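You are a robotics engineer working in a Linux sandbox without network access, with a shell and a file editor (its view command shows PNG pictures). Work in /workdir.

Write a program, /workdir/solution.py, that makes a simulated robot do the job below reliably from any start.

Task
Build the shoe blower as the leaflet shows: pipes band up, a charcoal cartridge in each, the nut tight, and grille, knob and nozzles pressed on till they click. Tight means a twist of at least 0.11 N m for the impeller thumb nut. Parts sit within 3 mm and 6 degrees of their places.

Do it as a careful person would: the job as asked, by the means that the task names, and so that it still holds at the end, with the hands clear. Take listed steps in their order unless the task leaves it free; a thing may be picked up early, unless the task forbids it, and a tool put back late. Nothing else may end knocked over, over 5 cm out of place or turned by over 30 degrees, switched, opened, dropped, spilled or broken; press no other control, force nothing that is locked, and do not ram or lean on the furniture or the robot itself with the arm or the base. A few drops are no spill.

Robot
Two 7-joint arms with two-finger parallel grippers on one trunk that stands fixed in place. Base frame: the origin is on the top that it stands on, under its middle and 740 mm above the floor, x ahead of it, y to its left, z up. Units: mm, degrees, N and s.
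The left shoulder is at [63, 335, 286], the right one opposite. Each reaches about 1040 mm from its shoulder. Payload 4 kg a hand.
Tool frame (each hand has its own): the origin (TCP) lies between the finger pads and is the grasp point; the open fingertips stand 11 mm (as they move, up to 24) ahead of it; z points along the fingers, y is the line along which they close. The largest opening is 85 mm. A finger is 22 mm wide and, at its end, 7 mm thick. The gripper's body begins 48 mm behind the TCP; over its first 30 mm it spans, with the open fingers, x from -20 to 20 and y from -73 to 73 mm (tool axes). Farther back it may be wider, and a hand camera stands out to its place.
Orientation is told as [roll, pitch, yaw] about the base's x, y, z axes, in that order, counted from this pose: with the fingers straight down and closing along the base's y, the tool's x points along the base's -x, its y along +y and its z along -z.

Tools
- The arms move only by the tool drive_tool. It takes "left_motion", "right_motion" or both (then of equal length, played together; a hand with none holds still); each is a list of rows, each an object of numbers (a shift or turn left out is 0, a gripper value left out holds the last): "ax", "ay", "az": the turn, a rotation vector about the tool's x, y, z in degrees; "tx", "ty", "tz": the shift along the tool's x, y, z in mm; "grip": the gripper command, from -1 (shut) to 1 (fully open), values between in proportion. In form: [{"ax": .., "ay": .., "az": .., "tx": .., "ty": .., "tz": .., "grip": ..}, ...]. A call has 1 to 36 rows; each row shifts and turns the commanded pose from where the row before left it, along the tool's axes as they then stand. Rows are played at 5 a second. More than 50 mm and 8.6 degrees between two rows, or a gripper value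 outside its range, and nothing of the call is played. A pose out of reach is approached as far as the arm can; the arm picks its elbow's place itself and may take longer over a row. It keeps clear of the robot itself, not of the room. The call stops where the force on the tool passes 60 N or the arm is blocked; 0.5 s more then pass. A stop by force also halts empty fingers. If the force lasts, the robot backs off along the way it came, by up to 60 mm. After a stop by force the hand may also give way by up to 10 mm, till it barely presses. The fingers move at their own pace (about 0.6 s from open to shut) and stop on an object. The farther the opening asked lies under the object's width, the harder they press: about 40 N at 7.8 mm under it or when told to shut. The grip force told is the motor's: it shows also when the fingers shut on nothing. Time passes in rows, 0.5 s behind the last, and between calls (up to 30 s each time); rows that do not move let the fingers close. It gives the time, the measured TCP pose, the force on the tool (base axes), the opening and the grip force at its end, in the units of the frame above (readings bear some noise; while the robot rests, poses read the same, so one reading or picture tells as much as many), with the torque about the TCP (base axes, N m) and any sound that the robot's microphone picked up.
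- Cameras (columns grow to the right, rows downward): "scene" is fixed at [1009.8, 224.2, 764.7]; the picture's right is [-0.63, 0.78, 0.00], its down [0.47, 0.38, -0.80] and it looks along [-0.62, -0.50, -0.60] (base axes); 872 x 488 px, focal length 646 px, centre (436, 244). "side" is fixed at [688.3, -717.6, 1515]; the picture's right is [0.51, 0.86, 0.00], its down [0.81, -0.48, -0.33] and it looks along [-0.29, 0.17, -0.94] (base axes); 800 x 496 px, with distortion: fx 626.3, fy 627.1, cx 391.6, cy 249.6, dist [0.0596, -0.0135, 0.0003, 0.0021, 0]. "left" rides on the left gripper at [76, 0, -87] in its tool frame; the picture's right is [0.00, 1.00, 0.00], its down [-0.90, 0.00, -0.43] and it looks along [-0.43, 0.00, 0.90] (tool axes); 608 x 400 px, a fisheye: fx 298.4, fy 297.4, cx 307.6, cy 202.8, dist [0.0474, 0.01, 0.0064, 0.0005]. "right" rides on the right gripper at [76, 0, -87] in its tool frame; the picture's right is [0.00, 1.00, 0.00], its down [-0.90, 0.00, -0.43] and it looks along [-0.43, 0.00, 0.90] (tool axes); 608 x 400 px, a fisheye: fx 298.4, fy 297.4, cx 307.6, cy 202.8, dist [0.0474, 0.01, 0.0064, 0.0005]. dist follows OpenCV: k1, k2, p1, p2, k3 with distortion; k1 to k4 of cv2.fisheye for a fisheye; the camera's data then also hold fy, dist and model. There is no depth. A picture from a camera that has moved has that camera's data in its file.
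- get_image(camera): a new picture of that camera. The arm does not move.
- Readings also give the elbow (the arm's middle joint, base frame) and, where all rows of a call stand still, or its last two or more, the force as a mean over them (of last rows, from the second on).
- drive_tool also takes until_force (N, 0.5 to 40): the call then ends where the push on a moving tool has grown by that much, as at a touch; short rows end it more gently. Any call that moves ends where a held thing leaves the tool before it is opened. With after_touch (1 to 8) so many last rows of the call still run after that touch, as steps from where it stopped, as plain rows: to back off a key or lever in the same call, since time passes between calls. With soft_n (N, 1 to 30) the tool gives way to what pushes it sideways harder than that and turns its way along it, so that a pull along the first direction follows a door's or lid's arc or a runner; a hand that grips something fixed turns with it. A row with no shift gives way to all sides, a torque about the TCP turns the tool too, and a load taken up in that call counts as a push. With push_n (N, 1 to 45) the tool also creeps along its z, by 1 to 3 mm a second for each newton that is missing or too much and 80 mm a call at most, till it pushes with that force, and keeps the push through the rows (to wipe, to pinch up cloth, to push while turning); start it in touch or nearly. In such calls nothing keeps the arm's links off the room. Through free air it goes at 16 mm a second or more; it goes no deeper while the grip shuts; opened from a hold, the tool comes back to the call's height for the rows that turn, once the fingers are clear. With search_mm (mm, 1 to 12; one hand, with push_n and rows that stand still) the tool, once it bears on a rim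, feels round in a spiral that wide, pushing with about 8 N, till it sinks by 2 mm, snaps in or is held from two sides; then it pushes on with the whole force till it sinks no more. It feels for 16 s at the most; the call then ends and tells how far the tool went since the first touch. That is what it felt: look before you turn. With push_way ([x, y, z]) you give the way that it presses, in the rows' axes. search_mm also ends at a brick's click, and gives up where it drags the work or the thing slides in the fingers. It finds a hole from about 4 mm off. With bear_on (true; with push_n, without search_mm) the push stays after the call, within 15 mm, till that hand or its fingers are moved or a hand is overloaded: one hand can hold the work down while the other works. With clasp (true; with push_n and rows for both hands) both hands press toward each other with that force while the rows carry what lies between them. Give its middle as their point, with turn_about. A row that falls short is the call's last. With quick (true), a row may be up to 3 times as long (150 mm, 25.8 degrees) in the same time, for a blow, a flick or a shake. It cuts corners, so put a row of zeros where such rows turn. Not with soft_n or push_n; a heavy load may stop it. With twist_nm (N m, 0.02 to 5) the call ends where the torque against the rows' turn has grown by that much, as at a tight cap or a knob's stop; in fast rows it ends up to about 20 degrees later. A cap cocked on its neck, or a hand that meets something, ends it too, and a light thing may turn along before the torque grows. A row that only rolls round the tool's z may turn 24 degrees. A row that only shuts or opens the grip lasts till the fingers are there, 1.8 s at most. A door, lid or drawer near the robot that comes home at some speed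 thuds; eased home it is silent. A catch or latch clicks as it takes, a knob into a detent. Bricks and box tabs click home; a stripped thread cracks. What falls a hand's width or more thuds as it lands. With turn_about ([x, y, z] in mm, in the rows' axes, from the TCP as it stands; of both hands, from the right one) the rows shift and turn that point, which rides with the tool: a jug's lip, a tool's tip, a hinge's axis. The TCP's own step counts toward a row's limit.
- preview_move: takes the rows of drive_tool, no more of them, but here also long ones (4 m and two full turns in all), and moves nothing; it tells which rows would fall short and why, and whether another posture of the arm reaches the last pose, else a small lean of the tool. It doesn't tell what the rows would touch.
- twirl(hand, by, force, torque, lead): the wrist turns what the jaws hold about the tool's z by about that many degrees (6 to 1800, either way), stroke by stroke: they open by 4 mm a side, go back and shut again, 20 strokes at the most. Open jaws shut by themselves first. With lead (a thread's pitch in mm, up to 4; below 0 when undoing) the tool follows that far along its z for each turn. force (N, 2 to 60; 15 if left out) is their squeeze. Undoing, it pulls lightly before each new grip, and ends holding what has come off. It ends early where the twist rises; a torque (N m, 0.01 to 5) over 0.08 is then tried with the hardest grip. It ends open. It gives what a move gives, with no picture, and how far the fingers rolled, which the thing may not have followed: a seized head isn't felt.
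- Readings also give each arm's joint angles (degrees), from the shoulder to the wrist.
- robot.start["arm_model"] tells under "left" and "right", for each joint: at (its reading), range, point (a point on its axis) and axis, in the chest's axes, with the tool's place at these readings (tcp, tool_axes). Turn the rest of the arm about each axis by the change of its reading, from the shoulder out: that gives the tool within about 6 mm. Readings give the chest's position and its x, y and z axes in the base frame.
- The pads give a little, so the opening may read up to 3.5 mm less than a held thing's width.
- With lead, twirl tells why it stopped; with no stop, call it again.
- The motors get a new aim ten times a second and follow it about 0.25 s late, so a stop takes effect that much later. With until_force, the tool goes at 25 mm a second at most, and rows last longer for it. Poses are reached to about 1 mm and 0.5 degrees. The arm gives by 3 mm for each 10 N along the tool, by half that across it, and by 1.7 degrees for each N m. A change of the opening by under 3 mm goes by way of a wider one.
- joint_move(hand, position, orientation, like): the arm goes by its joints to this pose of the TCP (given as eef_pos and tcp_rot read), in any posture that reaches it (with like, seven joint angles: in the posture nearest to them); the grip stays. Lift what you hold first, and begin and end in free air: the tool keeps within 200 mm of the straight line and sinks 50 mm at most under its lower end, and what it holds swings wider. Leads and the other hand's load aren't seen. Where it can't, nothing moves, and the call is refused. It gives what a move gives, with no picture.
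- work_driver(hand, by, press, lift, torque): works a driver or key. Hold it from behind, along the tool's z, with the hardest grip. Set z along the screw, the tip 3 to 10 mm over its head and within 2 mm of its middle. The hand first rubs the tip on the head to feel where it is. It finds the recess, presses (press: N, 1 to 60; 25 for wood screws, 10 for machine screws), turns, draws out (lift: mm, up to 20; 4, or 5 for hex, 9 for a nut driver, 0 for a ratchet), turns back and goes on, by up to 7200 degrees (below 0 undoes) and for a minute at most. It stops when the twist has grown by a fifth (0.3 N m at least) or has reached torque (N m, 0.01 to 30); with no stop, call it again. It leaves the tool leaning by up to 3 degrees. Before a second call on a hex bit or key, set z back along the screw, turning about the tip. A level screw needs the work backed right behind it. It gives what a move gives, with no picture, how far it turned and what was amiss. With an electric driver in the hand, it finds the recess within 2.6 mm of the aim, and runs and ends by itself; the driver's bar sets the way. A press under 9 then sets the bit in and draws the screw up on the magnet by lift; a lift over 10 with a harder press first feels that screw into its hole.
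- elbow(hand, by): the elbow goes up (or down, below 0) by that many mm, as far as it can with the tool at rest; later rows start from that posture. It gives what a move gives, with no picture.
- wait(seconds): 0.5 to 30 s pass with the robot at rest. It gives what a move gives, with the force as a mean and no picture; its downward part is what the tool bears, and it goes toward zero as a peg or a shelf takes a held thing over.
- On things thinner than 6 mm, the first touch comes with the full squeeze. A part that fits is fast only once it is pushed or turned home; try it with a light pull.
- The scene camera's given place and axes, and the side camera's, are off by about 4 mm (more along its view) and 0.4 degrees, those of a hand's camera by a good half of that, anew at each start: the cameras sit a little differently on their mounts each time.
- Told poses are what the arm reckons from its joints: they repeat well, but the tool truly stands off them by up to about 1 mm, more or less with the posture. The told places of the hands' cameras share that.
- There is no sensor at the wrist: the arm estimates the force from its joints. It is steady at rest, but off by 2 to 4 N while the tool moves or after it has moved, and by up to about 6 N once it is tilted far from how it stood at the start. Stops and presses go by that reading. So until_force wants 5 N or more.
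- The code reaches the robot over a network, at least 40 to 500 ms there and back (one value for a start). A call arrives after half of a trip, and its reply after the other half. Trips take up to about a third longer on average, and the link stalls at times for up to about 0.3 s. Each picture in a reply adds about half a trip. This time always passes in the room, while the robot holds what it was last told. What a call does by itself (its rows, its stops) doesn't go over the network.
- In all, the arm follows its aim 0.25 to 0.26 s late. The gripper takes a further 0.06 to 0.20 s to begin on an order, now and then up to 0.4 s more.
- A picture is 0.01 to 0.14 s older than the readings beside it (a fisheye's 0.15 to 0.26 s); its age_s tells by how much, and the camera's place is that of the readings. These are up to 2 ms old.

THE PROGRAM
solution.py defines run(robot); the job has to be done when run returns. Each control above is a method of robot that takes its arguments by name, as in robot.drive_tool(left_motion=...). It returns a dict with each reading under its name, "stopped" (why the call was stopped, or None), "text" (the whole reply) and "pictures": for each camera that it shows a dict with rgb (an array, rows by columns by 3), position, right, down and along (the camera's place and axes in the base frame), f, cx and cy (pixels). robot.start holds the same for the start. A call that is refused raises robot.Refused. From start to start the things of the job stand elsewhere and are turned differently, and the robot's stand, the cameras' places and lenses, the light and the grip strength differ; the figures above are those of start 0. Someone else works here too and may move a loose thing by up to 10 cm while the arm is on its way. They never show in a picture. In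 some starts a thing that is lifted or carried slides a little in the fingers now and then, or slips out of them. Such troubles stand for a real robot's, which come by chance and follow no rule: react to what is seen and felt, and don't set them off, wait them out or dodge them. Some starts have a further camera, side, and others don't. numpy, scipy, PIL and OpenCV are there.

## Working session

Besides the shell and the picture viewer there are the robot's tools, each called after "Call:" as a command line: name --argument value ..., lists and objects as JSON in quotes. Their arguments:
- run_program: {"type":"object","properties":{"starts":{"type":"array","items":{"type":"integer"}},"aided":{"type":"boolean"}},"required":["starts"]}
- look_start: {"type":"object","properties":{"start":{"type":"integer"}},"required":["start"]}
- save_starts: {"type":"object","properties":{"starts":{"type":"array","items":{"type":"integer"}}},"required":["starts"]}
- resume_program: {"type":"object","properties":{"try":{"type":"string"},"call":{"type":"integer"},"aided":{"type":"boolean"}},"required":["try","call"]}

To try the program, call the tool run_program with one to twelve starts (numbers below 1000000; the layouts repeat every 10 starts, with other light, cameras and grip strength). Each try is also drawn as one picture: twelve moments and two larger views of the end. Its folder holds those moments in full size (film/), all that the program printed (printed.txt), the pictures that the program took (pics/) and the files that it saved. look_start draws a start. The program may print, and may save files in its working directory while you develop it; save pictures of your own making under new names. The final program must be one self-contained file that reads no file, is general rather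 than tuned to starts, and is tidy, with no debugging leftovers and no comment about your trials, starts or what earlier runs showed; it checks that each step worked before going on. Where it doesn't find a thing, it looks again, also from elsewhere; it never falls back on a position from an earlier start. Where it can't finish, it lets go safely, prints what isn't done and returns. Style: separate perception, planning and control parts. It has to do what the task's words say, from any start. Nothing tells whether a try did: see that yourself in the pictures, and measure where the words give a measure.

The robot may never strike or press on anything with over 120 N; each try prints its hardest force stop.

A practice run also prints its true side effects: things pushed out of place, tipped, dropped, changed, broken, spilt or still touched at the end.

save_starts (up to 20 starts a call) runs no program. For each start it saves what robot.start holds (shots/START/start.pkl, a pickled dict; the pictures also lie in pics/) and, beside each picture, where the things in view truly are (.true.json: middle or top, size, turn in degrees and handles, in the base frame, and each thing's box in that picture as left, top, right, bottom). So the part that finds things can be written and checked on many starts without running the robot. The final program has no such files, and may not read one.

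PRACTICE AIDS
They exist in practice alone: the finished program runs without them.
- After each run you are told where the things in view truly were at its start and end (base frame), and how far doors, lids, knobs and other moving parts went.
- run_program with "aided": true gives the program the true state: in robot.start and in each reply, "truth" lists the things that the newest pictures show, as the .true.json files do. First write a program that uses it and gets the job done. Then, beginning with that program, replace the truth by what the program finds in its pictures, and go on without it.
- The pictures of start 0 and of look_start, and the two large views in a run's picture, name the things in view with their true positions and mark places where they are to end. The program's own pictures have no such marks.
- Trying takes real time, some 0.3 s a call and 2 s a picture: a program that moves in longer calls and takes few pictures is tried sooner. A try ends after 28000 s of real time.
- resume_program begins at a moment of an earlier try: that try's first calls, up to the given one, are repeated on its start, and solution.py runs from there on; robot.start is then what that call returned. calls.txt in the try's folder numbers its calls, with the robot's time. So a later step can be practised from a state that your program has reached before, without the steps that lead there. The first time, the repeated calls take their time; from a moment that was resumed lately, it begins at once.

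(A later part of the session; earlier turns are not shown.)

```bash
cd /workdir && ls -la . src dev && cat dev/build.sh && cat src/00_head.py src/10_kit.py
```

```text
.:
total 76
drwxr-xr-x  9 agent agent  4096 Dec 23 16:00 .
drwxr-xr-x 22 root  root   4096 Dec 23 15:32 ..
drwxr-xr-x  2 agent agent  4096 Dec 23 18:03 __pycache__
drwxr-xr-x  2 agent agent  4096 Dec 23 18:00 dev
drwxr-xr-x  2 agent agent  4096 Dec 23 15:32 pics
drwxr-xr-x 21 agent agent  4096 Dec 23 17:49 runs
drwxr-xr-x 22 agent agent  4096 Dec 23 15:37 shots
-rw-r--r--  1 agent agent 33151 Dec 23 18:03 solution.py
drwxr-xr-x  2 agent agent  4096 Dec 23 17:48 src
drwxr-xr-x  3 agent agent  4096 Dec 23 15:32 start0

dev:
total 64
drwxr-xr-x 2 agent agent 4096 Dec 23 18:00 .
drwxr-xr-x 9 agent agent 4096 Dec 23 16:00 ..
-rw-r--r-- 1 agent agent 4146 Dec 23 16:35 arm0.py
-rw-r--r-- 1 agent agent 3230 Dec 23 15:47 ba_base.py
-rwxr-xr-x 1 agent agent  194 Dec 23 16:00 build.sh
-rw-r--r-- 1 agent agent 1026 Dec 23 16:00 ev.py
-rw-r--r-- 1 agent agent 3856 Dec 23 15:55 geo.py
-rw-r--r-- 1 agent agent  942 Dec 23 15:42 mont.py
-rw-r--r-- 1 agent agent 1219 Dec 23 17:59 prof.py
-rw-r--r-- 1 agent agent 2292 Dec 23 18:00 prof2.py
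-rw-r--r-- 1 agent agent 1528 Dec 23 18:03 t_detect.py
-rw-r--r-- 1 agent agent  697 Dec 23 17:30 vm.py
-rw-r--r-- 1 agent agent 4517 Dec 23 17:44 x0.py
-rw-r--r-- 1 agent agent 1905 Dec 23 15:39 xlib.py

src:
total 48
drwxr-xr-x 2 agent agent  4096 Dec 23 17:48 .
drwxr-xr-x 9 agent agent  4096 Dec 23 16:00 ..
-rw-r--r-- 1 agent agent  1078 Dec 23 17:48 00_head.py
-rw-r--r-- 1 agent agent  5295 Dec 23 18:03 10_kit.py
-rw-r--r-- 1 agent agent 19776 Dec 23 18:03 20_perception.py
-rw-r--r-- 1 agent agent  3569 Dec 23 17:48 30_planning.py
-rw-r--r-- 1 agent agent  3433 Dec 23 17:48 40_control.py
#!/bin/bash
# builds solution.py from src, plus optional extra (experiment) files
cd /workdir; cat src/*.py > /tmp/sol_lib.py; cat src/*.py "$@" > solution.py; python3 -m py_compile solution.py
"""Builds the shoe blower in the leaflet's order.

Units are mm, degrees, N and s; places are in the robot's base frame.
The file has five parts: the kit, perception, planning, control and the job.
"""
from dataclasses import dataclass, field, replace
from functools import cached_property, partial
from itertools import combinations, product

import cv2
import numpy as np
from scipy.spatial.transform import Rotation


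class Trouble(Exception):
    """A step that did not work out."""


def turn(axis, degrees):
    return Rotation.from_euler(axis, degrees, degrees=True).as_matrix()


def wrap(degrees):
    return (degrees + 180.0) % 360.0 - 180.0


def bearing(vector):
    return np.degrees(np.arctan2(vector[1], vector[0]))


def toward(degrees):
    angle = np.radians(degrees)
    return np.stack([np.cos(angle), np.sin(angle), np.zeros_like(angle)], -1)


def point(xy, z):
    return np.array([xy[0], xy[1], z], float)


def gap(a, b):
    """Level distance between two places."""
    return float(np.hypot(a[0] - b[0], a[1] - b[1]))


UP = np.array([0.0, 0.0, 1.0])


# ------------------------------------------------------------------ The kit

@dataclass(frozen=True)
class Kind:
    """A kind of part. All of them are round and stand on their foot."""
    name: str
    colour: str
    profile: tuple       # its outer shape from the foot up, as radius and height
    face: tuple          # radii at which its top shows its colour
    tips: float          # height of the fingertips over its foot when it is gripped
    mouth: float         # height of its foot where it first meets its mate
    seat: float          # height of its foot when it is home
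    rims: tuple = ()     # edges on its top: radius, and brighter outside (1), inside (-1) or either (0)
    bands: tuple = ()    # edges on its wall: height, and brighter below (1), above (-1) or either (0)
    foot: float = 0.0    # height of its foot where it is laid out
    sunk: float = 0.0    # how much of it its mate hides
    squash: float = 0.0  # how much narrower the fingers may make it
    clicks: bool = False

    @cached_property
    def radius(self):
        return max(radius for radius, _ in self.profile)

    @cached_property
    def height(self):
        return self.profile[-1][1]

    @cached_property
    def shoulder(self):
        """Height at which its upright wall ends."""
        return max(z for radius, z in self.profile if radius > self.radius - 1.5)


def drum(radius, height, lower_bevel, upper_bevel):
    return ((radius - lower_bevel, 0), (radius, lower_bevel),
            (radius, height - upper_bevel), (radius - upper_bevel, height))


def dome(radius, bottom, top):
    return tuple((radius * np.cos(angle), bottom + (top - bottom) * np.sin(angle))
                 for angle in np.linspace(0, np.pi / 2, 16))


IMPELLER = Kind("impeller", "red", drum(22.8, 18, 0.1, 0.1), face=(5, 14, 21), tips=3.5, mouth=90, seat=61,
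                rims=((19.3, 0), (6.85, 0), (3.25, 1)))
NUT = Kind("nut", "pale", drum(10.9, 12, 0.3, 0.55), face=(6, 8), tips=2.3, mouth=90, seat=85, rims=((3.05, 1),))
COWL = Kind("cowl", "dark", drum(28.9, 46, 1.2, 0.4), face=(22, 26.5), tips=25, mouth=91, seat=58,
            rims=((25.2, 1),), sunk=7)
PAD = Kind("filter pad", "yellow", drum(24.45, 14, 0.45, 0.9), face=(6, 14, 21), tips=5.8, mouth=104, seat=100,
           sunk=4, squash=13)
GRILLE = Kind("grille", "teal", drum(28.75, 14, 0.1, 0.2), face=(5, 13, 20, 26.5), tips=3, mouth=114, seat=104,
              rims=((25.35, 1), (21.4, -1), (18.15, 1), (14.4, -1), (11.2, 1)), clicks=True)
KNOB = Kind("knob", "dark", drum(14.9, 18, 0.55, 1.4), face=(4, 9, 12.5), tips=2.5, mouth=74, seat=60, clicks=True)
PIPE = Kind("pipe", "grey", drum(15.95, 130, 1.4, 0.1), face=(14.2,), tips=96, mouth=78, seat=58,
            rims=((12.35, 1),), bands=((104.2, 0), (112.1, 0)), foot=10, sunk=20)
CARTRIDGE = Kind("cartridge", "dark", drum(11.7, 40, 1.5, 0.8), face=(4, 9), tips=28, mouth=188, seat=162,
                 bands=((6.85, 1), (33.35, -1), (38.6, 1)), sunk=26)
NOZZLE = Kind("nozzle", "teal", ((20.6, 0), *dome(20.15, 27.4, 44.5)), face=(6, 12, 17), tips=6, mouth=202, seat=176,
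              clicks=True)
KINDS = (IMPELLER, NUT, COWL, PAD, GRILLE, KNOB, PIPE, CARTRIDGE, NOZZLE)

# The base in its own frame: x along the row of sockets, y toward them.
DECK_Z, DECK_HALF = 58.0, np.array([155.0, 83.0])
FAN, TIMER = (-45.0, -38.0), (85.0, -38.0)
SOCKETS = [(x, 47.8) for x in (-117.0, -39.0, 39.0, 117.0)]
RING_RADIUS, RING_Z, SHAFT_Z = 33.3, 64.3, 90.0
SOCKET_BORE, SOCKET_RADIUS, SOCKET_Z = 16.2, 21.0, 78.1

# The leaflet's steps: which part goes where on the base.
STEPS = ([(kind, FAN) for kind in (IMPELLER, NUT, COWL, PAD, GRILLE)] + [(KNOB, TIMER)]
         + [(kind, socket) for kind in (PIPE, CARTRIDGE, NOZZLE) for socket in SOCKETS])
NUT_HOME, NUT_PITCH, NUT_TWIST = 79.0, 1.0, 0.22


@dataclass(eq=False)
class Part:
    kind: Kind
    at: np.ndarray       # middle of its foot
    score: float = 1.0

    @property
    def column(self):
        """The upright cylinder that it fills: x, y, radius, bottom, top."""
        return (*self.at[:2], self.kind.radius, self.at[2], self.at[2] + self.kind.height)


@dataclass(frozen=True)
class Base:
    at: np.ndarray
    yaw: float

    def place(self, xy, z=0.0):
        return self.at + turn("z", self.yaw) @ point(xy, z)

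    def distance(self, points):
        """How far these points are from its body, which is taken as wide as its skirt."""
        own = (points - self.at) @ turn("z", self.yaw)
        return np.linalg.norm(np.maximum(np.abs(own) - (*DECK_HALF, DECK_Z), 0), axis=-1)


def tip_ahead(opening):
    """How far the fingertips stand ahead of the TCP."""
    return 24.3 - 13.3 * (opening / 85.0) ** 2.5


def gripper_shapes(opening):
    """Convex shapes that enclose the gripper, by their corners in the tool frame."""
    half, tip = opening / 2, tip_ahead(opening)
    finger = [(11, half, tip), (11, half + 7, tip), (14, half + 21, tip - 28), (14, half, tip - 55)]
    links = [(20, half, tip - 38), (20, half + 42, tip - 38), (20, 75, -65), (20, half, -65)]
    palm = [(20, 0, -47), (20, 75, -47), (40, 75, -75), (40, 0, -75)]
    return [np.array([(face * x, side * y, z) for x, y, z in shape for face in (-1, 1)])
            for shape in (finger, links, palm) for side in (-1, 1)]
```

```bash
cd /workdir && cat src/20_perception.py
```

```text
# --------------------------------------------------------------- Perception

def ramp(x, low, high):
    return np.clip((x - low) / (high - low), 0.0, 1.0)


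def circle(count):
    return toward(np.arange(count) * 360.0 / count)


class View:
    """One picture of a hand's fisheye camera, with the camera's geometry."""

    def __init__(self, picture, mount, wood):
        self.rgb, self.wood = picture["rgb"], wood
        self.focal = np.array([picture["f"], picture["fy"]])
        self.centre = np.array([picture["cx"], picture["cy"]])
        self.dist = np.array(picture["dist"])
        self.told_at = np.array(picture["position"], float)
        axes = np.column_stack([picture[name] for name in ("right", "down", "along")])
        self.told_axes = Rotation.from_matrix(axes).as_matrix()
        self.remount(mount)
        self.free = np.zeros(self.rgb.shape[:2], np.uint8)
        self.free[4:-4, 4:-4] = 1

    def remount(self, mount):
        """Corrects the told place of the camera by a shift and a turn in its own axes."""
        self.at = self.told_at + self.told_axes @ mount[:3]
        self.axes = self.told_axes @ Rotation.from_rotvec(mount[3:], degrees=True).as_matrix()

    def _stretch(self, angle):
        return 1.0 + sum(k * angle ** (2 * n + 2) for n, k in enumerate(self.dist))

    def project(self, points):
        seen = (points - self.at) @ self.axes
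        side = np.hypot(seen[..., 0], seen[..., 1]) + 1e-9
        angle = np.arctan2(side, seen[..., 2])
        return seen[..., :2] * (angle * self._stretch(angle) / side)[..., None] * self.focal + self.centre

    def lift(self, pixels, z):
        """Where the rays of these pixels come down to the height z."""
        flat = (pixels - self.centre) / self.focal
        side = angle = np.linalg.norm(flat, axis=-1) + 1e-9
        for _ in range(6):
            angle = side / self._stretch(angle)
        rays = np.column_stack([flat * (np.sin(angle) / side)[:, None], np.cos(angle)]) @ self.axes.T
        return self.at + rays * ((z - self.at[2]) / np.minimum(rays[:, 2], -1e-3))[:, None]

    def hide(self, points, margin=3):
        """Takes the outline round these points out of use."""
        hull = cv2.convexHull(np.clip(self.project(points), -2000, 2000).astype(np.int32))
        cv2.fillConvexPoly(self.free, hull, 0)
        cv2.polylines(self.free, [hull], True, 0, 2 * margin)

    def hide_hand(self, at, axes, opening):
        for corners in gripper_shapes(opening):
            self.hide(at + corners @ axes.T)

    def read(self, image, points):
        """The image's values at these points, nan where it does not show them."""
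        u, v = np.moveaxis(np.rint(self.project(points)).astype(int), -1, 0)
        u, v = np.clip(u, 0, image.shape[1] - 1), np.clip(v, 0, image.shape[0] - 1)
        return np.where(self.free[v, u] > 0, image[v, u], np.nan)

    @cached_property
    def tones(self):
        """Logarithms of red over green, of blue over green and of green."""
        logs = np.log(cv2.GaussianBlur(self.rgb.astype(np.float32), (0, 0), 0.7) + 3)
        return np.dstack([logs[..., 0] - logs[..., 1], logs[..., 2] - logs[..., 1], logs[..., 1]])

    @cached_property
    def colours(self):
        """How far each pixel has each colour, judged against the table's wood."""
        red, blue, light = np.moveaxis(self.tones - self.wood, -1, 0)
        maps = {"red": ramp(red, 0.1, 0.22),
                "yellow": ramp(-blue, 0.2, 0.32) * ramp(light, 0.1, 0.3),
                "teal": ramp(-red, 0.33, 0.45) * ramp(-blue, -0.5, -0.4) * ramp(-self.tones[..., 0], 0.08, 0.16)}
        plain = 1 - np.max(list(maps.values()), axis=0)
        maps["grey"] = plain * np.maximum(ramp(2.06 * blue - 1.76 * red, 0.5, 0.8), ramp(-light, 0.8, 1.1))
        maps["dark"] = maps["grey"] * (1 - ramp(light, 0.15, 0.35))
        maps["pale"] = maps["grey"] * ramp(light, 0.0, 0.2)
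        maps["wood"] = plain - maps["grey"]
        return maps

    @cached_property
    def slopes(self):
        smooth = cv2.GaussianBlur(self.rgb.astype(np.float32), (0, 0), 0.7)
        return [cv2.Scharr(smooth, cv2.CV_32F, dx, 1 - dx, scale=1 / 32) for dx in (1, 0)]

    def edge_strength(self, pixels, normals, signs):
        """Strength of the edges across the normals, for pixels given as edges by samples by 2."""
        grid = pixels.astype(np.float32)
        du, dv = (cv2.remap(slope, grid, None, cv2.INTER_CUBIC) for slope in self.slopes)
        across = du * normals[:, None, :1] + dv * normals[:, None, 1:]
        signs = signs[:, None]
        return np.where(signs == 0, np.sqrt((across ** 2).mean(-1)), signs * across.mean(-1))


def wood_tone(views):
    """The table's colour, from the brown pixels around the robot's foot."""
    grid = np.stack(np.meshgrid(np.arange(0, 450, 6.0), np.arange(-600, 600, 6.0), 0.0), -1).reshape(-1, 3)
    tones = np.vstack([np.column_stack([view.read(view.tones[..., k], grid) for k in range(3)])
                       for view in views])
    brown = tones[tones[:, 0] - tones[:, 1] > 0.3]
    if len(brown) < 200:
        raise Trouble("the table is not in view")
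    return np.median(brown, axis=0)


def share(values, unseen=0.0):
    """Mean over the last axis, with a given value for what is not seen."""
    return np.where(np.isnan(values), unseen, values).mean(-1)


def blocked(eye, points, columns):
    """Which of the points are hidden from the eye by upright cylinders."""
    hidden = np.zeros(len(points), bool)
    rays = eye - points
    for x, y, radius, bottom, top in columns:
        first, last = (np.clip((z - points[:, 2]) / rays[:, 2], 0, 1) for z in (bottom, top))
        offset = (x, y) - points[:, :2]
        nearest = (offset * rays[:, :2]).sum(1) / ((rays[:, :2] ** 2).sum(1) + 1e-9)
        miss = offset - np.clip(nearest, first, last)[:, None] * rays[:, :2]
        hidden |= (last > first + 1e-3) & (np.linalg.norm(miss, axis=1) < radius + 1.5)
    return hidden


# An outline is an array of edge samples in a thing's own frame. Each row holds
# the point, the tangent, the outward normal and the sign of the step in brightness.

def edge_rows(points, tangents, normals, sign):
    return np.column_stack([points, np.broadcast_to(tangents, points.shape),
                            np.broadcast_to(normals, points.shape), np.full(len(points), sign)])


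def ring_edge(xy, radius, z, sign):
    normals = circle(int(np.clip(3 * radius, 16, 60)))
    return edge_rows(point(xy, z) + radius * normals, np.cross(UP, normals), normals, sign)


def facing(edge, eye):
    """Which samples have their outer side toward the eye."""
    return ((eye - edge[:, :3]) * edge[:, 6:9]).sum(1) > 0


def part_outline(kind, eye, sunk=0.0, narrowed=1.0):
    """The edges that a part shows to an eye: its contour, its rims and its bands, above the height sunk."""
    normals, profile = circle(int(np.clip(4 * kind.radius, 48, 80))), np.array(kind.profile)
    slants = np.arctan2(profile[:, 0] - (normals @ eye)[:, None], eye[2] - profile[:, 1])
    radii, heights = profile[slants.argmax(1)].T
    edges = [edge_rows(radii[:, None] * normals + heights[:, None] * UP, np.cross(UP, normals), normals, 0)]
    edges += [ring_edge((0, 0), radius, kind.height, sign) for radius, sign in kind.rims]
    for z, sign in kind.bands:
        band = ring_edge((0, 0), kind.radius, z, sign)
        edges.append(band[facing(band, eye - 15 * band[:, 6:9])])
    edges = np.vstack(edges)
    edges[:, [1, 4]] *= narrowed
    return edges[edges[:, 2] >= sunk]


def base_outline(columns, eye):
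    """The edges that the base shows to an eye; columns are the parts mounted on it."""
    ring = ring_edge(FAN, RING_RADIUS, RING_Z, 1)
    ring_foot = ring_edge(FAN, RING_RADIUS, DECK_Z + 0.3, 1)
    edges = [ring[~facing(ring, eye)], ring_foot[facing(ring_foot, eye)],
             ring_edge(FAN, 24.75, DECK_Z + 0.3, 1)]
    for axis in (0, 1):
        for side in (-1, 1):
            normal, tangent = side * np.eye(3)[axis], np.eye(3)[1 - axis]
            along = np.arange(8 - DECK_HALF[1 - axis], DECK_HALF[1 - axis] - 8, 4.0)
            points = normal * (DECK_HALF[axis] - 1.0) + along[:, None] * tangent + (DECK_Z - 2.5) * UP
            edge = edge_rows(points, tangent, normal, -1)
            edges.append(edge[~facing(edge, eye - 10 * normal)])
    edges = np.vstack(edges)
    edges = [edges[~blocked(eye, edges[:, :3], [(*xy, SOCKET_RADIUS, DECK_Z, SOCKET_Z) for xy in SOCKETS])]]
    for xy in SOCKETS:
        hole = ring_edge(xy, 12.3, DECK_Z, 1)
        mouth = hole[:, :3] + (eye - hole[:, :3]) * (SOCKET_Z - DECK_Z) / (eye[2] - DECK_Z)
        edges += [hole[np.linalg.norm(mouth[:, :2] - xy, axis=1) < SOCKET_BORE - 1.5],
                  ring_edge(xy, SOCKET_BORE, SOCKET_Z, 1)]
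    edges = np.vstack(edges)
    return edges[~blocked(eye, edges[:, :3], columns)]


@dataclass
class Fit:
    at: np.ndarray
    axes: np.ndarray
    mount: np.ndarray
    support: float       # share of the outline in view that lies on an edge
    seen: float          # share of the outline that is in view


def trace(view, outline, at, axes, reach):
    """Looks for an outline's edges within reach pixels of where they are due."""
    points, tangents, normals = at + outline[:, :3] @ axes.T, outline[:, 3:6] @ axes.T, outline[:, 6:9] @ axes.T
    shown = ~np.isnan(view.read(view.free, points))
    outline, points, tangents, normals = outline[shown], points[shown], tangents[shown], normals[shown]
    if len(points) == 0:
        return np.zeros((0, 3)), np.zeros((0, 2)), np.zeros((0, 2)), 0
    pixels = view.project(points)
    across = (view.project(points + 0.2 * tangents) - pixels)[:, ::-1] * (1, -1)
    across /= np.linalg.norm(across, axis=1, keepdims=True) + 1e-12
    across *= np.sign((across * (view.project(points + 0.2 * normals) - pixels)).sum(1))[:, None]
    steps = np.arange(-reach - 0.5, reach + 0.51, 0.5)
    strength = view.edge_strength(pixels[:, None] + steps[:, None] * across[:, None], across, outline[:, 9])
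    before, here, after = strength[:, :-2], strength[:, 1:-1], strength[:, 2:]
    peaks = np.where((here >= before) & (here > after), here, 0)
    row, best = np.arange(len(points)), (peaks * (1 - 0.5 * (steps[1:-1] / reach) ** 2)).argmax(1)
    a, b, c = before[row, best], here[row, best], after[row, best]
    shift = steps[1:-1][best] + 0.25 * (a - c) / np.minimum(a - 2 * b + c, -1e-6)
    found = peaks[row, best] > 3.0
    return outline[found, :3], (pixels + shift[:, None] * across)[found], across[found], len(points)


def fit(views, outline_of, at, axes, spread, reaches, mount=None):
    """Fits a thing's pose to its edges in the views, and the camera's mount too if one is given.

    spread tells how far it may be shifted along each of its axes and turned about each; 0 fixes that.
    """
    spread = np.r_[spread, np.zeros(6) if mount is None else (3, 3, 3, 0.3, 0.3, 0.3)]
    state, loose = np.r_[np.zeros(6), np.zeros(6) if mount is None else mount], np.flatnonzero(spread)

    def posed(values):
        return at + axes @ values[:3], axes @ turn("xyz", values[3:6])

    def misfit(values):
        (origin, frame), errors = posed(values), []
        for view, (points, pixels, across, _) in zip(views, traces):
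            if mount is not None:
                view.remount(values[6:])
            errors.append(((view.project(origin + points @ frame.T) - pixels) * across).sum(1))
        return np.concatenate(errors)

    for reach in reaches:
        origin, frame = posed(state)
        outlines = [outline_of((view.at - origin) @ frame) for view in views]
        traces = [trace(view, outline, origin, frame, reach) for view, outline in zip(views, outlines)]
        for _ in range(3):
            errors = misfit(state)
            slopes = np.column_stack([(misfit(state + 1e-3 * np.eye(12)[k]) - errors) / 1e-3 for k in loose])
            weights = 1 / (1 + (errors / (0.25 * reach)) ** 2) ** 2
            prior = 1 / spread[loose] ** 2
            state[loose] -= np.linalg.solve(slopes.T @ (slopes * weights[:, None]) + np.diag(prior),
                                            slopes.T @ (weights * errors) + prior * state[loose])
        errors = misfit(state)
    shown = sum(count for *_, count in traces)
    return Fit(*posed(state), state[6:], (np.abs(errors) < 0.7).sum() / max(shown, 1),
               shown / max(sum(map(len, outlines)), 1))


def colour_match(view, kind, feet):
    """How well the colours on and around each of these places suit a part that stands there."""
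    around, own = circle(16), view.colours[kind.colour]
    tops = feet[:, None] + (0.6 * kind.shoulder + 0.4 * kind.height) * UP
    face = share(view.read(own, tops + np.vstack([radius * around for radius in kind.face])))
    margin = 2.0 + 0.008 * np.linalg.norm(view.at - tops[:, 0], axis=1)[:, None, None]
    nearer = (view.at - feet) @ around.T > kind.radius + margin[..., 0]
    outside = np.where(nearer[..., None], feet[:, None], tops) + (kind.radius + margin) * around
    if kind is PIPE:
        way = (view.at - feet) * (1, 1, 0)
        distance = np.linalg.norm(way, axis=1, keepdims=True)
        wall = feet + kind.radius * way / distance
        band = share(view.read(view.colours["teal"], wall[:, None] + np.outer(np.linspace(kind.bands[0][0] + 2, kind.bands[1][0] - 2, 5), UP)))
        body = share(view.read(own, wall[:, None] + np.outer((30, 50, 70, 90, 100, 122), UP)), 0.7)
        overhead = share(view.read(view.colours["wood"], outside))
        steep = distance[:, 0] - kind.radius < 0.25 * (view.at[2] - tops[:, 0, 2])
        return face * np.where(steep, np.maximum(ramp(overhead, 0.2, 0.6), band), ramp(band, 0, 0.5) * body)
    apart = 1 - share(view.read(own, outside), 0.3)
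    return face * apart * ramp(share(view.read(view.colours["wood"], outside), 0.3), 0.15, 0.55)


def strongest(view, outline_of, at, axes, shifts, tilts=(0.0,)):
    """Of these shifts along a thing's axes and tilts about its y, the pose with the strongest edges."""
    outline = outline_of((view.at - at) @ axes)
    points = at + outline[:, :3] @ axes.T
    across = view.project(points + outline[:, 6:9] @ axes.T) - view.project(points)
    across /= np.linalg.norm(across, axis=1, keepdims=True) + 1e-12
    waist, poses = outline[:, 2].mean() * UP, []
    shifts = np.array(list(product(*shifts)), float) @ axes.T
    for tilt in tilts:
        frame = axes @ turn("y", tilt)
        feet = at + (axes - frame) @ waist + shifts
        points = feet + (outline[:, :3] @ frame.T)[:, None]
        strength = view.edge_strength(view.project(points), across, outline[:, 9])
        scores = np.nansum(np.sqrt(np.clip(strength, 0, 25)) * view.read(view.free, points), axis=0)
        poses.append((scores.max(), feet[scores.argmax()], frame))
    return max(poses, key=lambda pose: pose[0])[1:]


def measure_part(view, kind, at, reach, sunk=0.0):
    """Fits an upright part that stands within reach of this foot."""
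    outline, steps = partial(part_outline, kind, sunk=sunk), np.linspace(-reach, reach, 15)
    at, axes = strongest(view, outline, at, np.eye(3), (steps, steps, [0]))
    return fit([view], outline, at, axes, (10, 10, 0.3, 0, 0, 0), (2.5, 1.5, 1.5))


def measure_held(view, kind, at, axes, opening, slid=False):
    """Fits a held part, whose y lies along the fingers' closing. One that slid may be lower and tilted too."""
    outline = partial(part_outline, kind, narrowed=opening / (2 * kind.radius) if kind.squash else 1.0)
    if slid:
        shifts, tilts, spread = (np.arange(-12, 12, 0.6), [0], np.arange(-16, 8, 1.5)), range(-24, 25, 2), 5.0
    else:
        shifts, tilts, spread = (np.arange(-2.4, 2.5, 0.3), np.arange(-1.5, 1.6, 0.3), [0]), [0], 0.3
    at, axes = strongest(view, outline, at, axes, shifts, tilts)
    return fit([view], outline, at, axes, (5, 2, spread, 0, spread, 0), (2.5, 1.5, 1.5))


def find_kind(view, kind):
    """The parts of one kind that a view shows upright, as they are laid out."""
    rows, columns = np.nonzero(view.free[::2, ::2])
    feet = view.lift(2.0 * np.column_stack([columns, rows]), kind.foot + kind.shoulder) - kind.shoulder * UP
    drop = view.at[2] - kind.foot - kind.height
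    feet = feet[np.linalg.norm((feet - view.at)[:, :2], axis=1) < 1.3 * drop]
    probes = feet[:, None] + kind.shoulder * UP + kind.face[-1] * circle(6)
    feet = feet[share(view.read(view.colours[kind.colour], probes)) > 0.55]
    scores = colour_match(view, kind, feet)
    parts = []
    for _ in range(12):
        if len(feet) == 0 or scores.max() < 0.45:
            break
        at, score = feet[scores.argmax()], scores.max()
        scores = scores * (np.linalg.norm(feet - at, axis=1) > kind.radius)
        found = measure_part(view, kind, at, 4.5)
        if found.support > 0.35 and found.seen > 0.7:
            parts.append(Part(kind, point(found.at, kind.foot), score * min(found.support + 0.3, 1)))
    return parts


def find_parts(view, base, columns):
    """The upright parts that a view shows beside the base; each spot goes to the kind that suits it best."""
    kept = []
    for part in sorted((p for kind in KINDS for p in find_kind(view, kind)), key=lambda p: -p.score):
        top = part.at + part.kind.shoulder * UP
        sight = np.linspace(top, view.at, 100)
        covered = blocked(view.at, np.array([top, top + 3 * UP]), columns + [p.column for p in kept]).any()
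        if part.score > 0.5 and not covered and base.distance(sight).min() > 0 and base.distance(part.at) > 5:
            kept.append(part)
    return kept


def search_base(view, near=None):
    """The likeliest place of the base in a view: a pale oblong with a dark fan on it."""
    cell, half = 3.0, 260
    origin = view.at[:2] if near is None else near.at[:2]
    steps = cell * np.arange(-half, half + 1)
    grid = np.stack(np.meshgrid(origin[0] + steps, origin[1] + steps, 0.0), -1)[:, :, 0]
    pale = view.read(view.colours["pale"], grid + DECK_Z * UP)
    clear = np.fmax(1 - pale, 1 - view.read(view.colours["pale"], grid))
    maps = [np.nan_to_num(2 * layer - 1).astype(np.float32) for layer in (pale, clear, 1 - pale)]
    corners = np.array([(1, 1), (-1, 1), (-1, -1), (1, -1), (1, 1)])

    def border(grow):
        ends = corners * (DECK_HALF + grow)
        return np.vstack([np.linspace(a, b, int(gap(a, b) / 16), endpoint=False) for a, b in zip(ends, ends[1:])])

    probes = [np.vstack([border(-6), np.add(FAN, 43 * circle(16)[:, :2])]), border(5),
              FAN + np.vstack([18 * circle(8), 31 * circle(8)])[:, :2]]
    span = (half - 62 if near is None else 45)
    window = slice(half - span, half + span + 1)
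    best, best_score = None, -np.inf
    for yaw in np.arange(0, 360, 3.0) if near is None else near.yaw + np.arange(-45, 46, 3.0):
        score = np.zeros((2 * span + 1,) * 2, np.float32)
        for layer, spots, weight in zip(maps, probes, (1.0, 1.0, 0.5)):
            for dx, dy in np.rint(spots @ turn("z", yaw)[:2, :2].T / cell).astype(int):
                score += layer[window.start + dy:window.stop + dy,
                               window.start + dx:window.stop + dx] * (weight / len(spots))
        if score.max() > best_score:
            row, column = np.unravel_index(score.argmax(), score.shape)
            best, best_score = Base(grid[window, window][row, column], yaw), score.max()
    return best


def measure_base(views, base, columns, mount=None):
    """Fits the base, on which these columns are mounted; returns it with the fit."""
    found = fit(views, partial(base_outline, columns), point(base.at, 0), turn("z", base.yaw),
                (50, 50, 0.5, 0, 0, 20), (7.0, 4.0, 2.0, 1.5), mount)
    return Base(point(found.at, 0), bearing(found.axes[:, 0])), found
```

```bash
cd /workdir && cat src/30_planning.py src/40_control.py
```

```text
# ----------------------------------------------------------------- Planning

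WRIST_BEHIND = 309.5             # from the TCP back to the wrist
WRIST_SPAN = (252.0, 722.0)      # how near to the shoulder and how far from it the wrist gets
POLE = [(0, 0, 75, 0, 120), (0, 0, 35, 0, 1000)]


@dataclass(frozen=True)
class Pose:
    """A pose of the TCP in which the fingers close along a level line."""
    at: np.ndarray
    heading: float       # bearing of the camera's side, counted on through full turns
    lean: float = 0.0    # of the wrist toward the camera's side

    @property
    def axes(self):
        return turn("z", self.heading) @ np.diag([1.0, -1.0, -1.0]) @ turn("y", -self.lean)

    def shifted(self, by):
        return replace(self, at=self.at + by)

    def raised(self, z):
        return replace(self, at=point(self.at, max(z, self.at[2])))


@dataclass(frozen=True)
class Reach:
    """Where an arm gets to from its shoulder."""
    shoulder: np.ndarray

    def outward(self, at):
        return bearing(at - self.shoulder)

    def pose(self, distance, outward, z, roll=0.0):
        return Pose(point(self.shoulder + distance * toward(outward), z), outward + roll)

    def allows(self, pose):
        span = np.linalg.norm(pose.at - WRIST_BEHIND * pose.axes[:, 2] - self.shoulder)
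        return WRIST_SPAN[0] < span < WRIST_SPAN[1]

    def way(self, start, goal, swing=False):
        """Poses from start to goal, a row apart: straight, or in a swing round the shoulder."""
        def spread(pose):
            xy = (gap(pose.at, self.shoulder), self.outward(pose.at)) if swing else pose.at[:2]
            return np.array([*xy, pose.at[2], pose.heading, pose.lean])

        def gather(a, b, z, heading, lean):
            return Pose(self.pose(a, b, z).at if swing else np.array([a, b, z]), heading, lean)

        first, last = spread(start), spread(goal)
        moved = (last - first)[:3] * (1, np.radians(max(first[0], last[0])) if swing else 1, 1)
        count = max(np.linalg.norm(moved) / 35, np.linalg.norm((last - first)[3:]) / 7.5, 1)
        return [gather(*values) for values in np.linspace(first, last, int(np.ceil(count)) + 1)[1:]]


def hand_points(opening):
    """Points all over the gripper, its camera and the wrist, in the tool frame."""
    boxes = [((40, 100), (-25, 25), (-120, -70)), ((0, 82), (-48, 48), (-200, -140)),
             ((-42, 42), (-42, 42), (-260, -78))]
    shapes = gripper_shapes(opening) + [np.array(list(product(*box))) for box in boxes]
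    return np.vstack([np.linspace(a, b, 5) for corners in shapes for a, b in combinations(corners, 2)])


def clearance(points, columns, base):
    """The least distance from the points to the columns and to the base."""
    x, y, radius, _, top = np.array(columns, float).T
    beside = np.hypot(points[:, :1] - x, points[:, 1:2] - y) - radius
    over = points[:, 2:] - top
    return min(np.hypot(np.maximum(beside, 0), np.maximum(over, 0)).min(), base.distance(points).min())


def grasp_pose(kind, foot, heading, lean):
    """The pose in which the fingers hold an upright part that has its foot here."""
    angle = np.radians(lean)
    drop = tip_ahead(2 * kind.radius - kind.squash) * np.cos(angle) + 11 * abs(np.sin(angle))
    waist = (kind.tips + min(kind.shoulder, kind.tips + 36)) / 2
    z = kind.tips + drop
    return Pose(foot + z * UP + (z - waist) * np.tan(angle) * toward(heading), heading, lean)


def loose_opening(kind):
    """The opening with which the fingers pass a part on both sides."""
    return 2 * kind.radius + 14


# ------------------------------------------------------------------ Control

class Dropped(Trouble):
    """The part has left the fingers."""


class Arm:
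    """One arm with its gripper. Every move starts from the measured pose."""

    def __init__(self, robot, side):
        self.robot, self.side, self.reading = robot, side, robot.start
        first, second = robot.start["arm_model"][side]["point"][:2]
        shoulder = point(first, second[2]) @ np.array(robot.start["chest axes"])
        self.reach = Reach(robot.start["chest position"] + shoulder)
        self.sounds = []

    def read(self, name):
        return self.reading[f"{self.side}_{name}"]

    @property
    def at(self):
        return np.array(self.read("eef_pos"), float)

    @property
    def axes(self):
        return turn("xyz", self.read("tcp_rot")) @ np.diag([-1.0, 1.0, -1.0])

    @property
    def pose(self):
        wound = self.reach.outward(self.at) + self.read("joint angles")[6]
        heading = wound + wrap(bearing(self.axes[:, 0]) - wound)
        return Pose(self.at, heading, -np.degrees(np.arcsin(self.axes[2, 0])))

    def call(self, control, **arguments):
        """Runs one of the robot's controls and tells why it was stopped, if it was."""
        self.reading = control(**arguments)
        self.sounds.append(str(self.reading.get("heard") or ""))
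        stopped = self.reading["stopped"]
        if stopped and "left the tool" in stopped:
            raise Dropped("it slipped out of the fingers")
        return stopped

    def play(self, rows, **options):
        return self.call(self.robot.drive_tool, **{f"{self.side}_motion": rows}, **options)

    def follow(self, poses, opening=None):
        """Goes through these poses in free air and comes to rest."""
        at, axes, rows = self.at, self.axes, []
        for pose in poses + poses[-1:]:
            turned = Rotation.from_matrix(axes.T @ pose.axes).as_rotvec(degrees=True)
            rows.append(dict(zip(("tx", "ty", "tz", "ax", "ay", "az"),
                                 map(float, [*(pose.at - at) @ axes, *turned]))))
            at, axes = pose.at, pose.axes
        if opening is not None:
            rows[0]["grip"] = opening / 42.5 - 1
        for first in range(0, len(rows), 36):
            if stopped := self.play(rows[first:first + 36]):
                raise Trouble(f"the arm was {stopped}")

    def move(self, goal, opening=None):
        self.follow(self.reach.way(self.pose, goal), opening)

    def travel(self, goal, height, opening=None):
        """Goes to the goal by way of this height."""
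        start, way = self.pose, self.reach.way
        up, over = start.raised(height), goal.raised(height)
        self.follow(way(start, up) + way(up, over, swing=True) + way(over, goal), opening)

    def shift(self, by, step=10.0, force=None):
        """Shifts the tool without turning it. With a force, tells whether a touch ended the move."""
        count = int(np.clip(np.ceil(np.linalg.norm(by) / step), 1, 35))
        rows = [dict(zip(("tx", "ty", "tz"), map(float, by @ self.axes / count)))] * count
        stopped = self.play(rows + [{}], **({"until_force": force} if force else {}))
        if stopped and not (force and "as much as was asked" in stopped):
            raise Trouble(f"the arm was {stopped}")
        return bool(stopped)

    def grip(self, opening):
        self.play([{"grip": opening / 42.5 - 1}])
```

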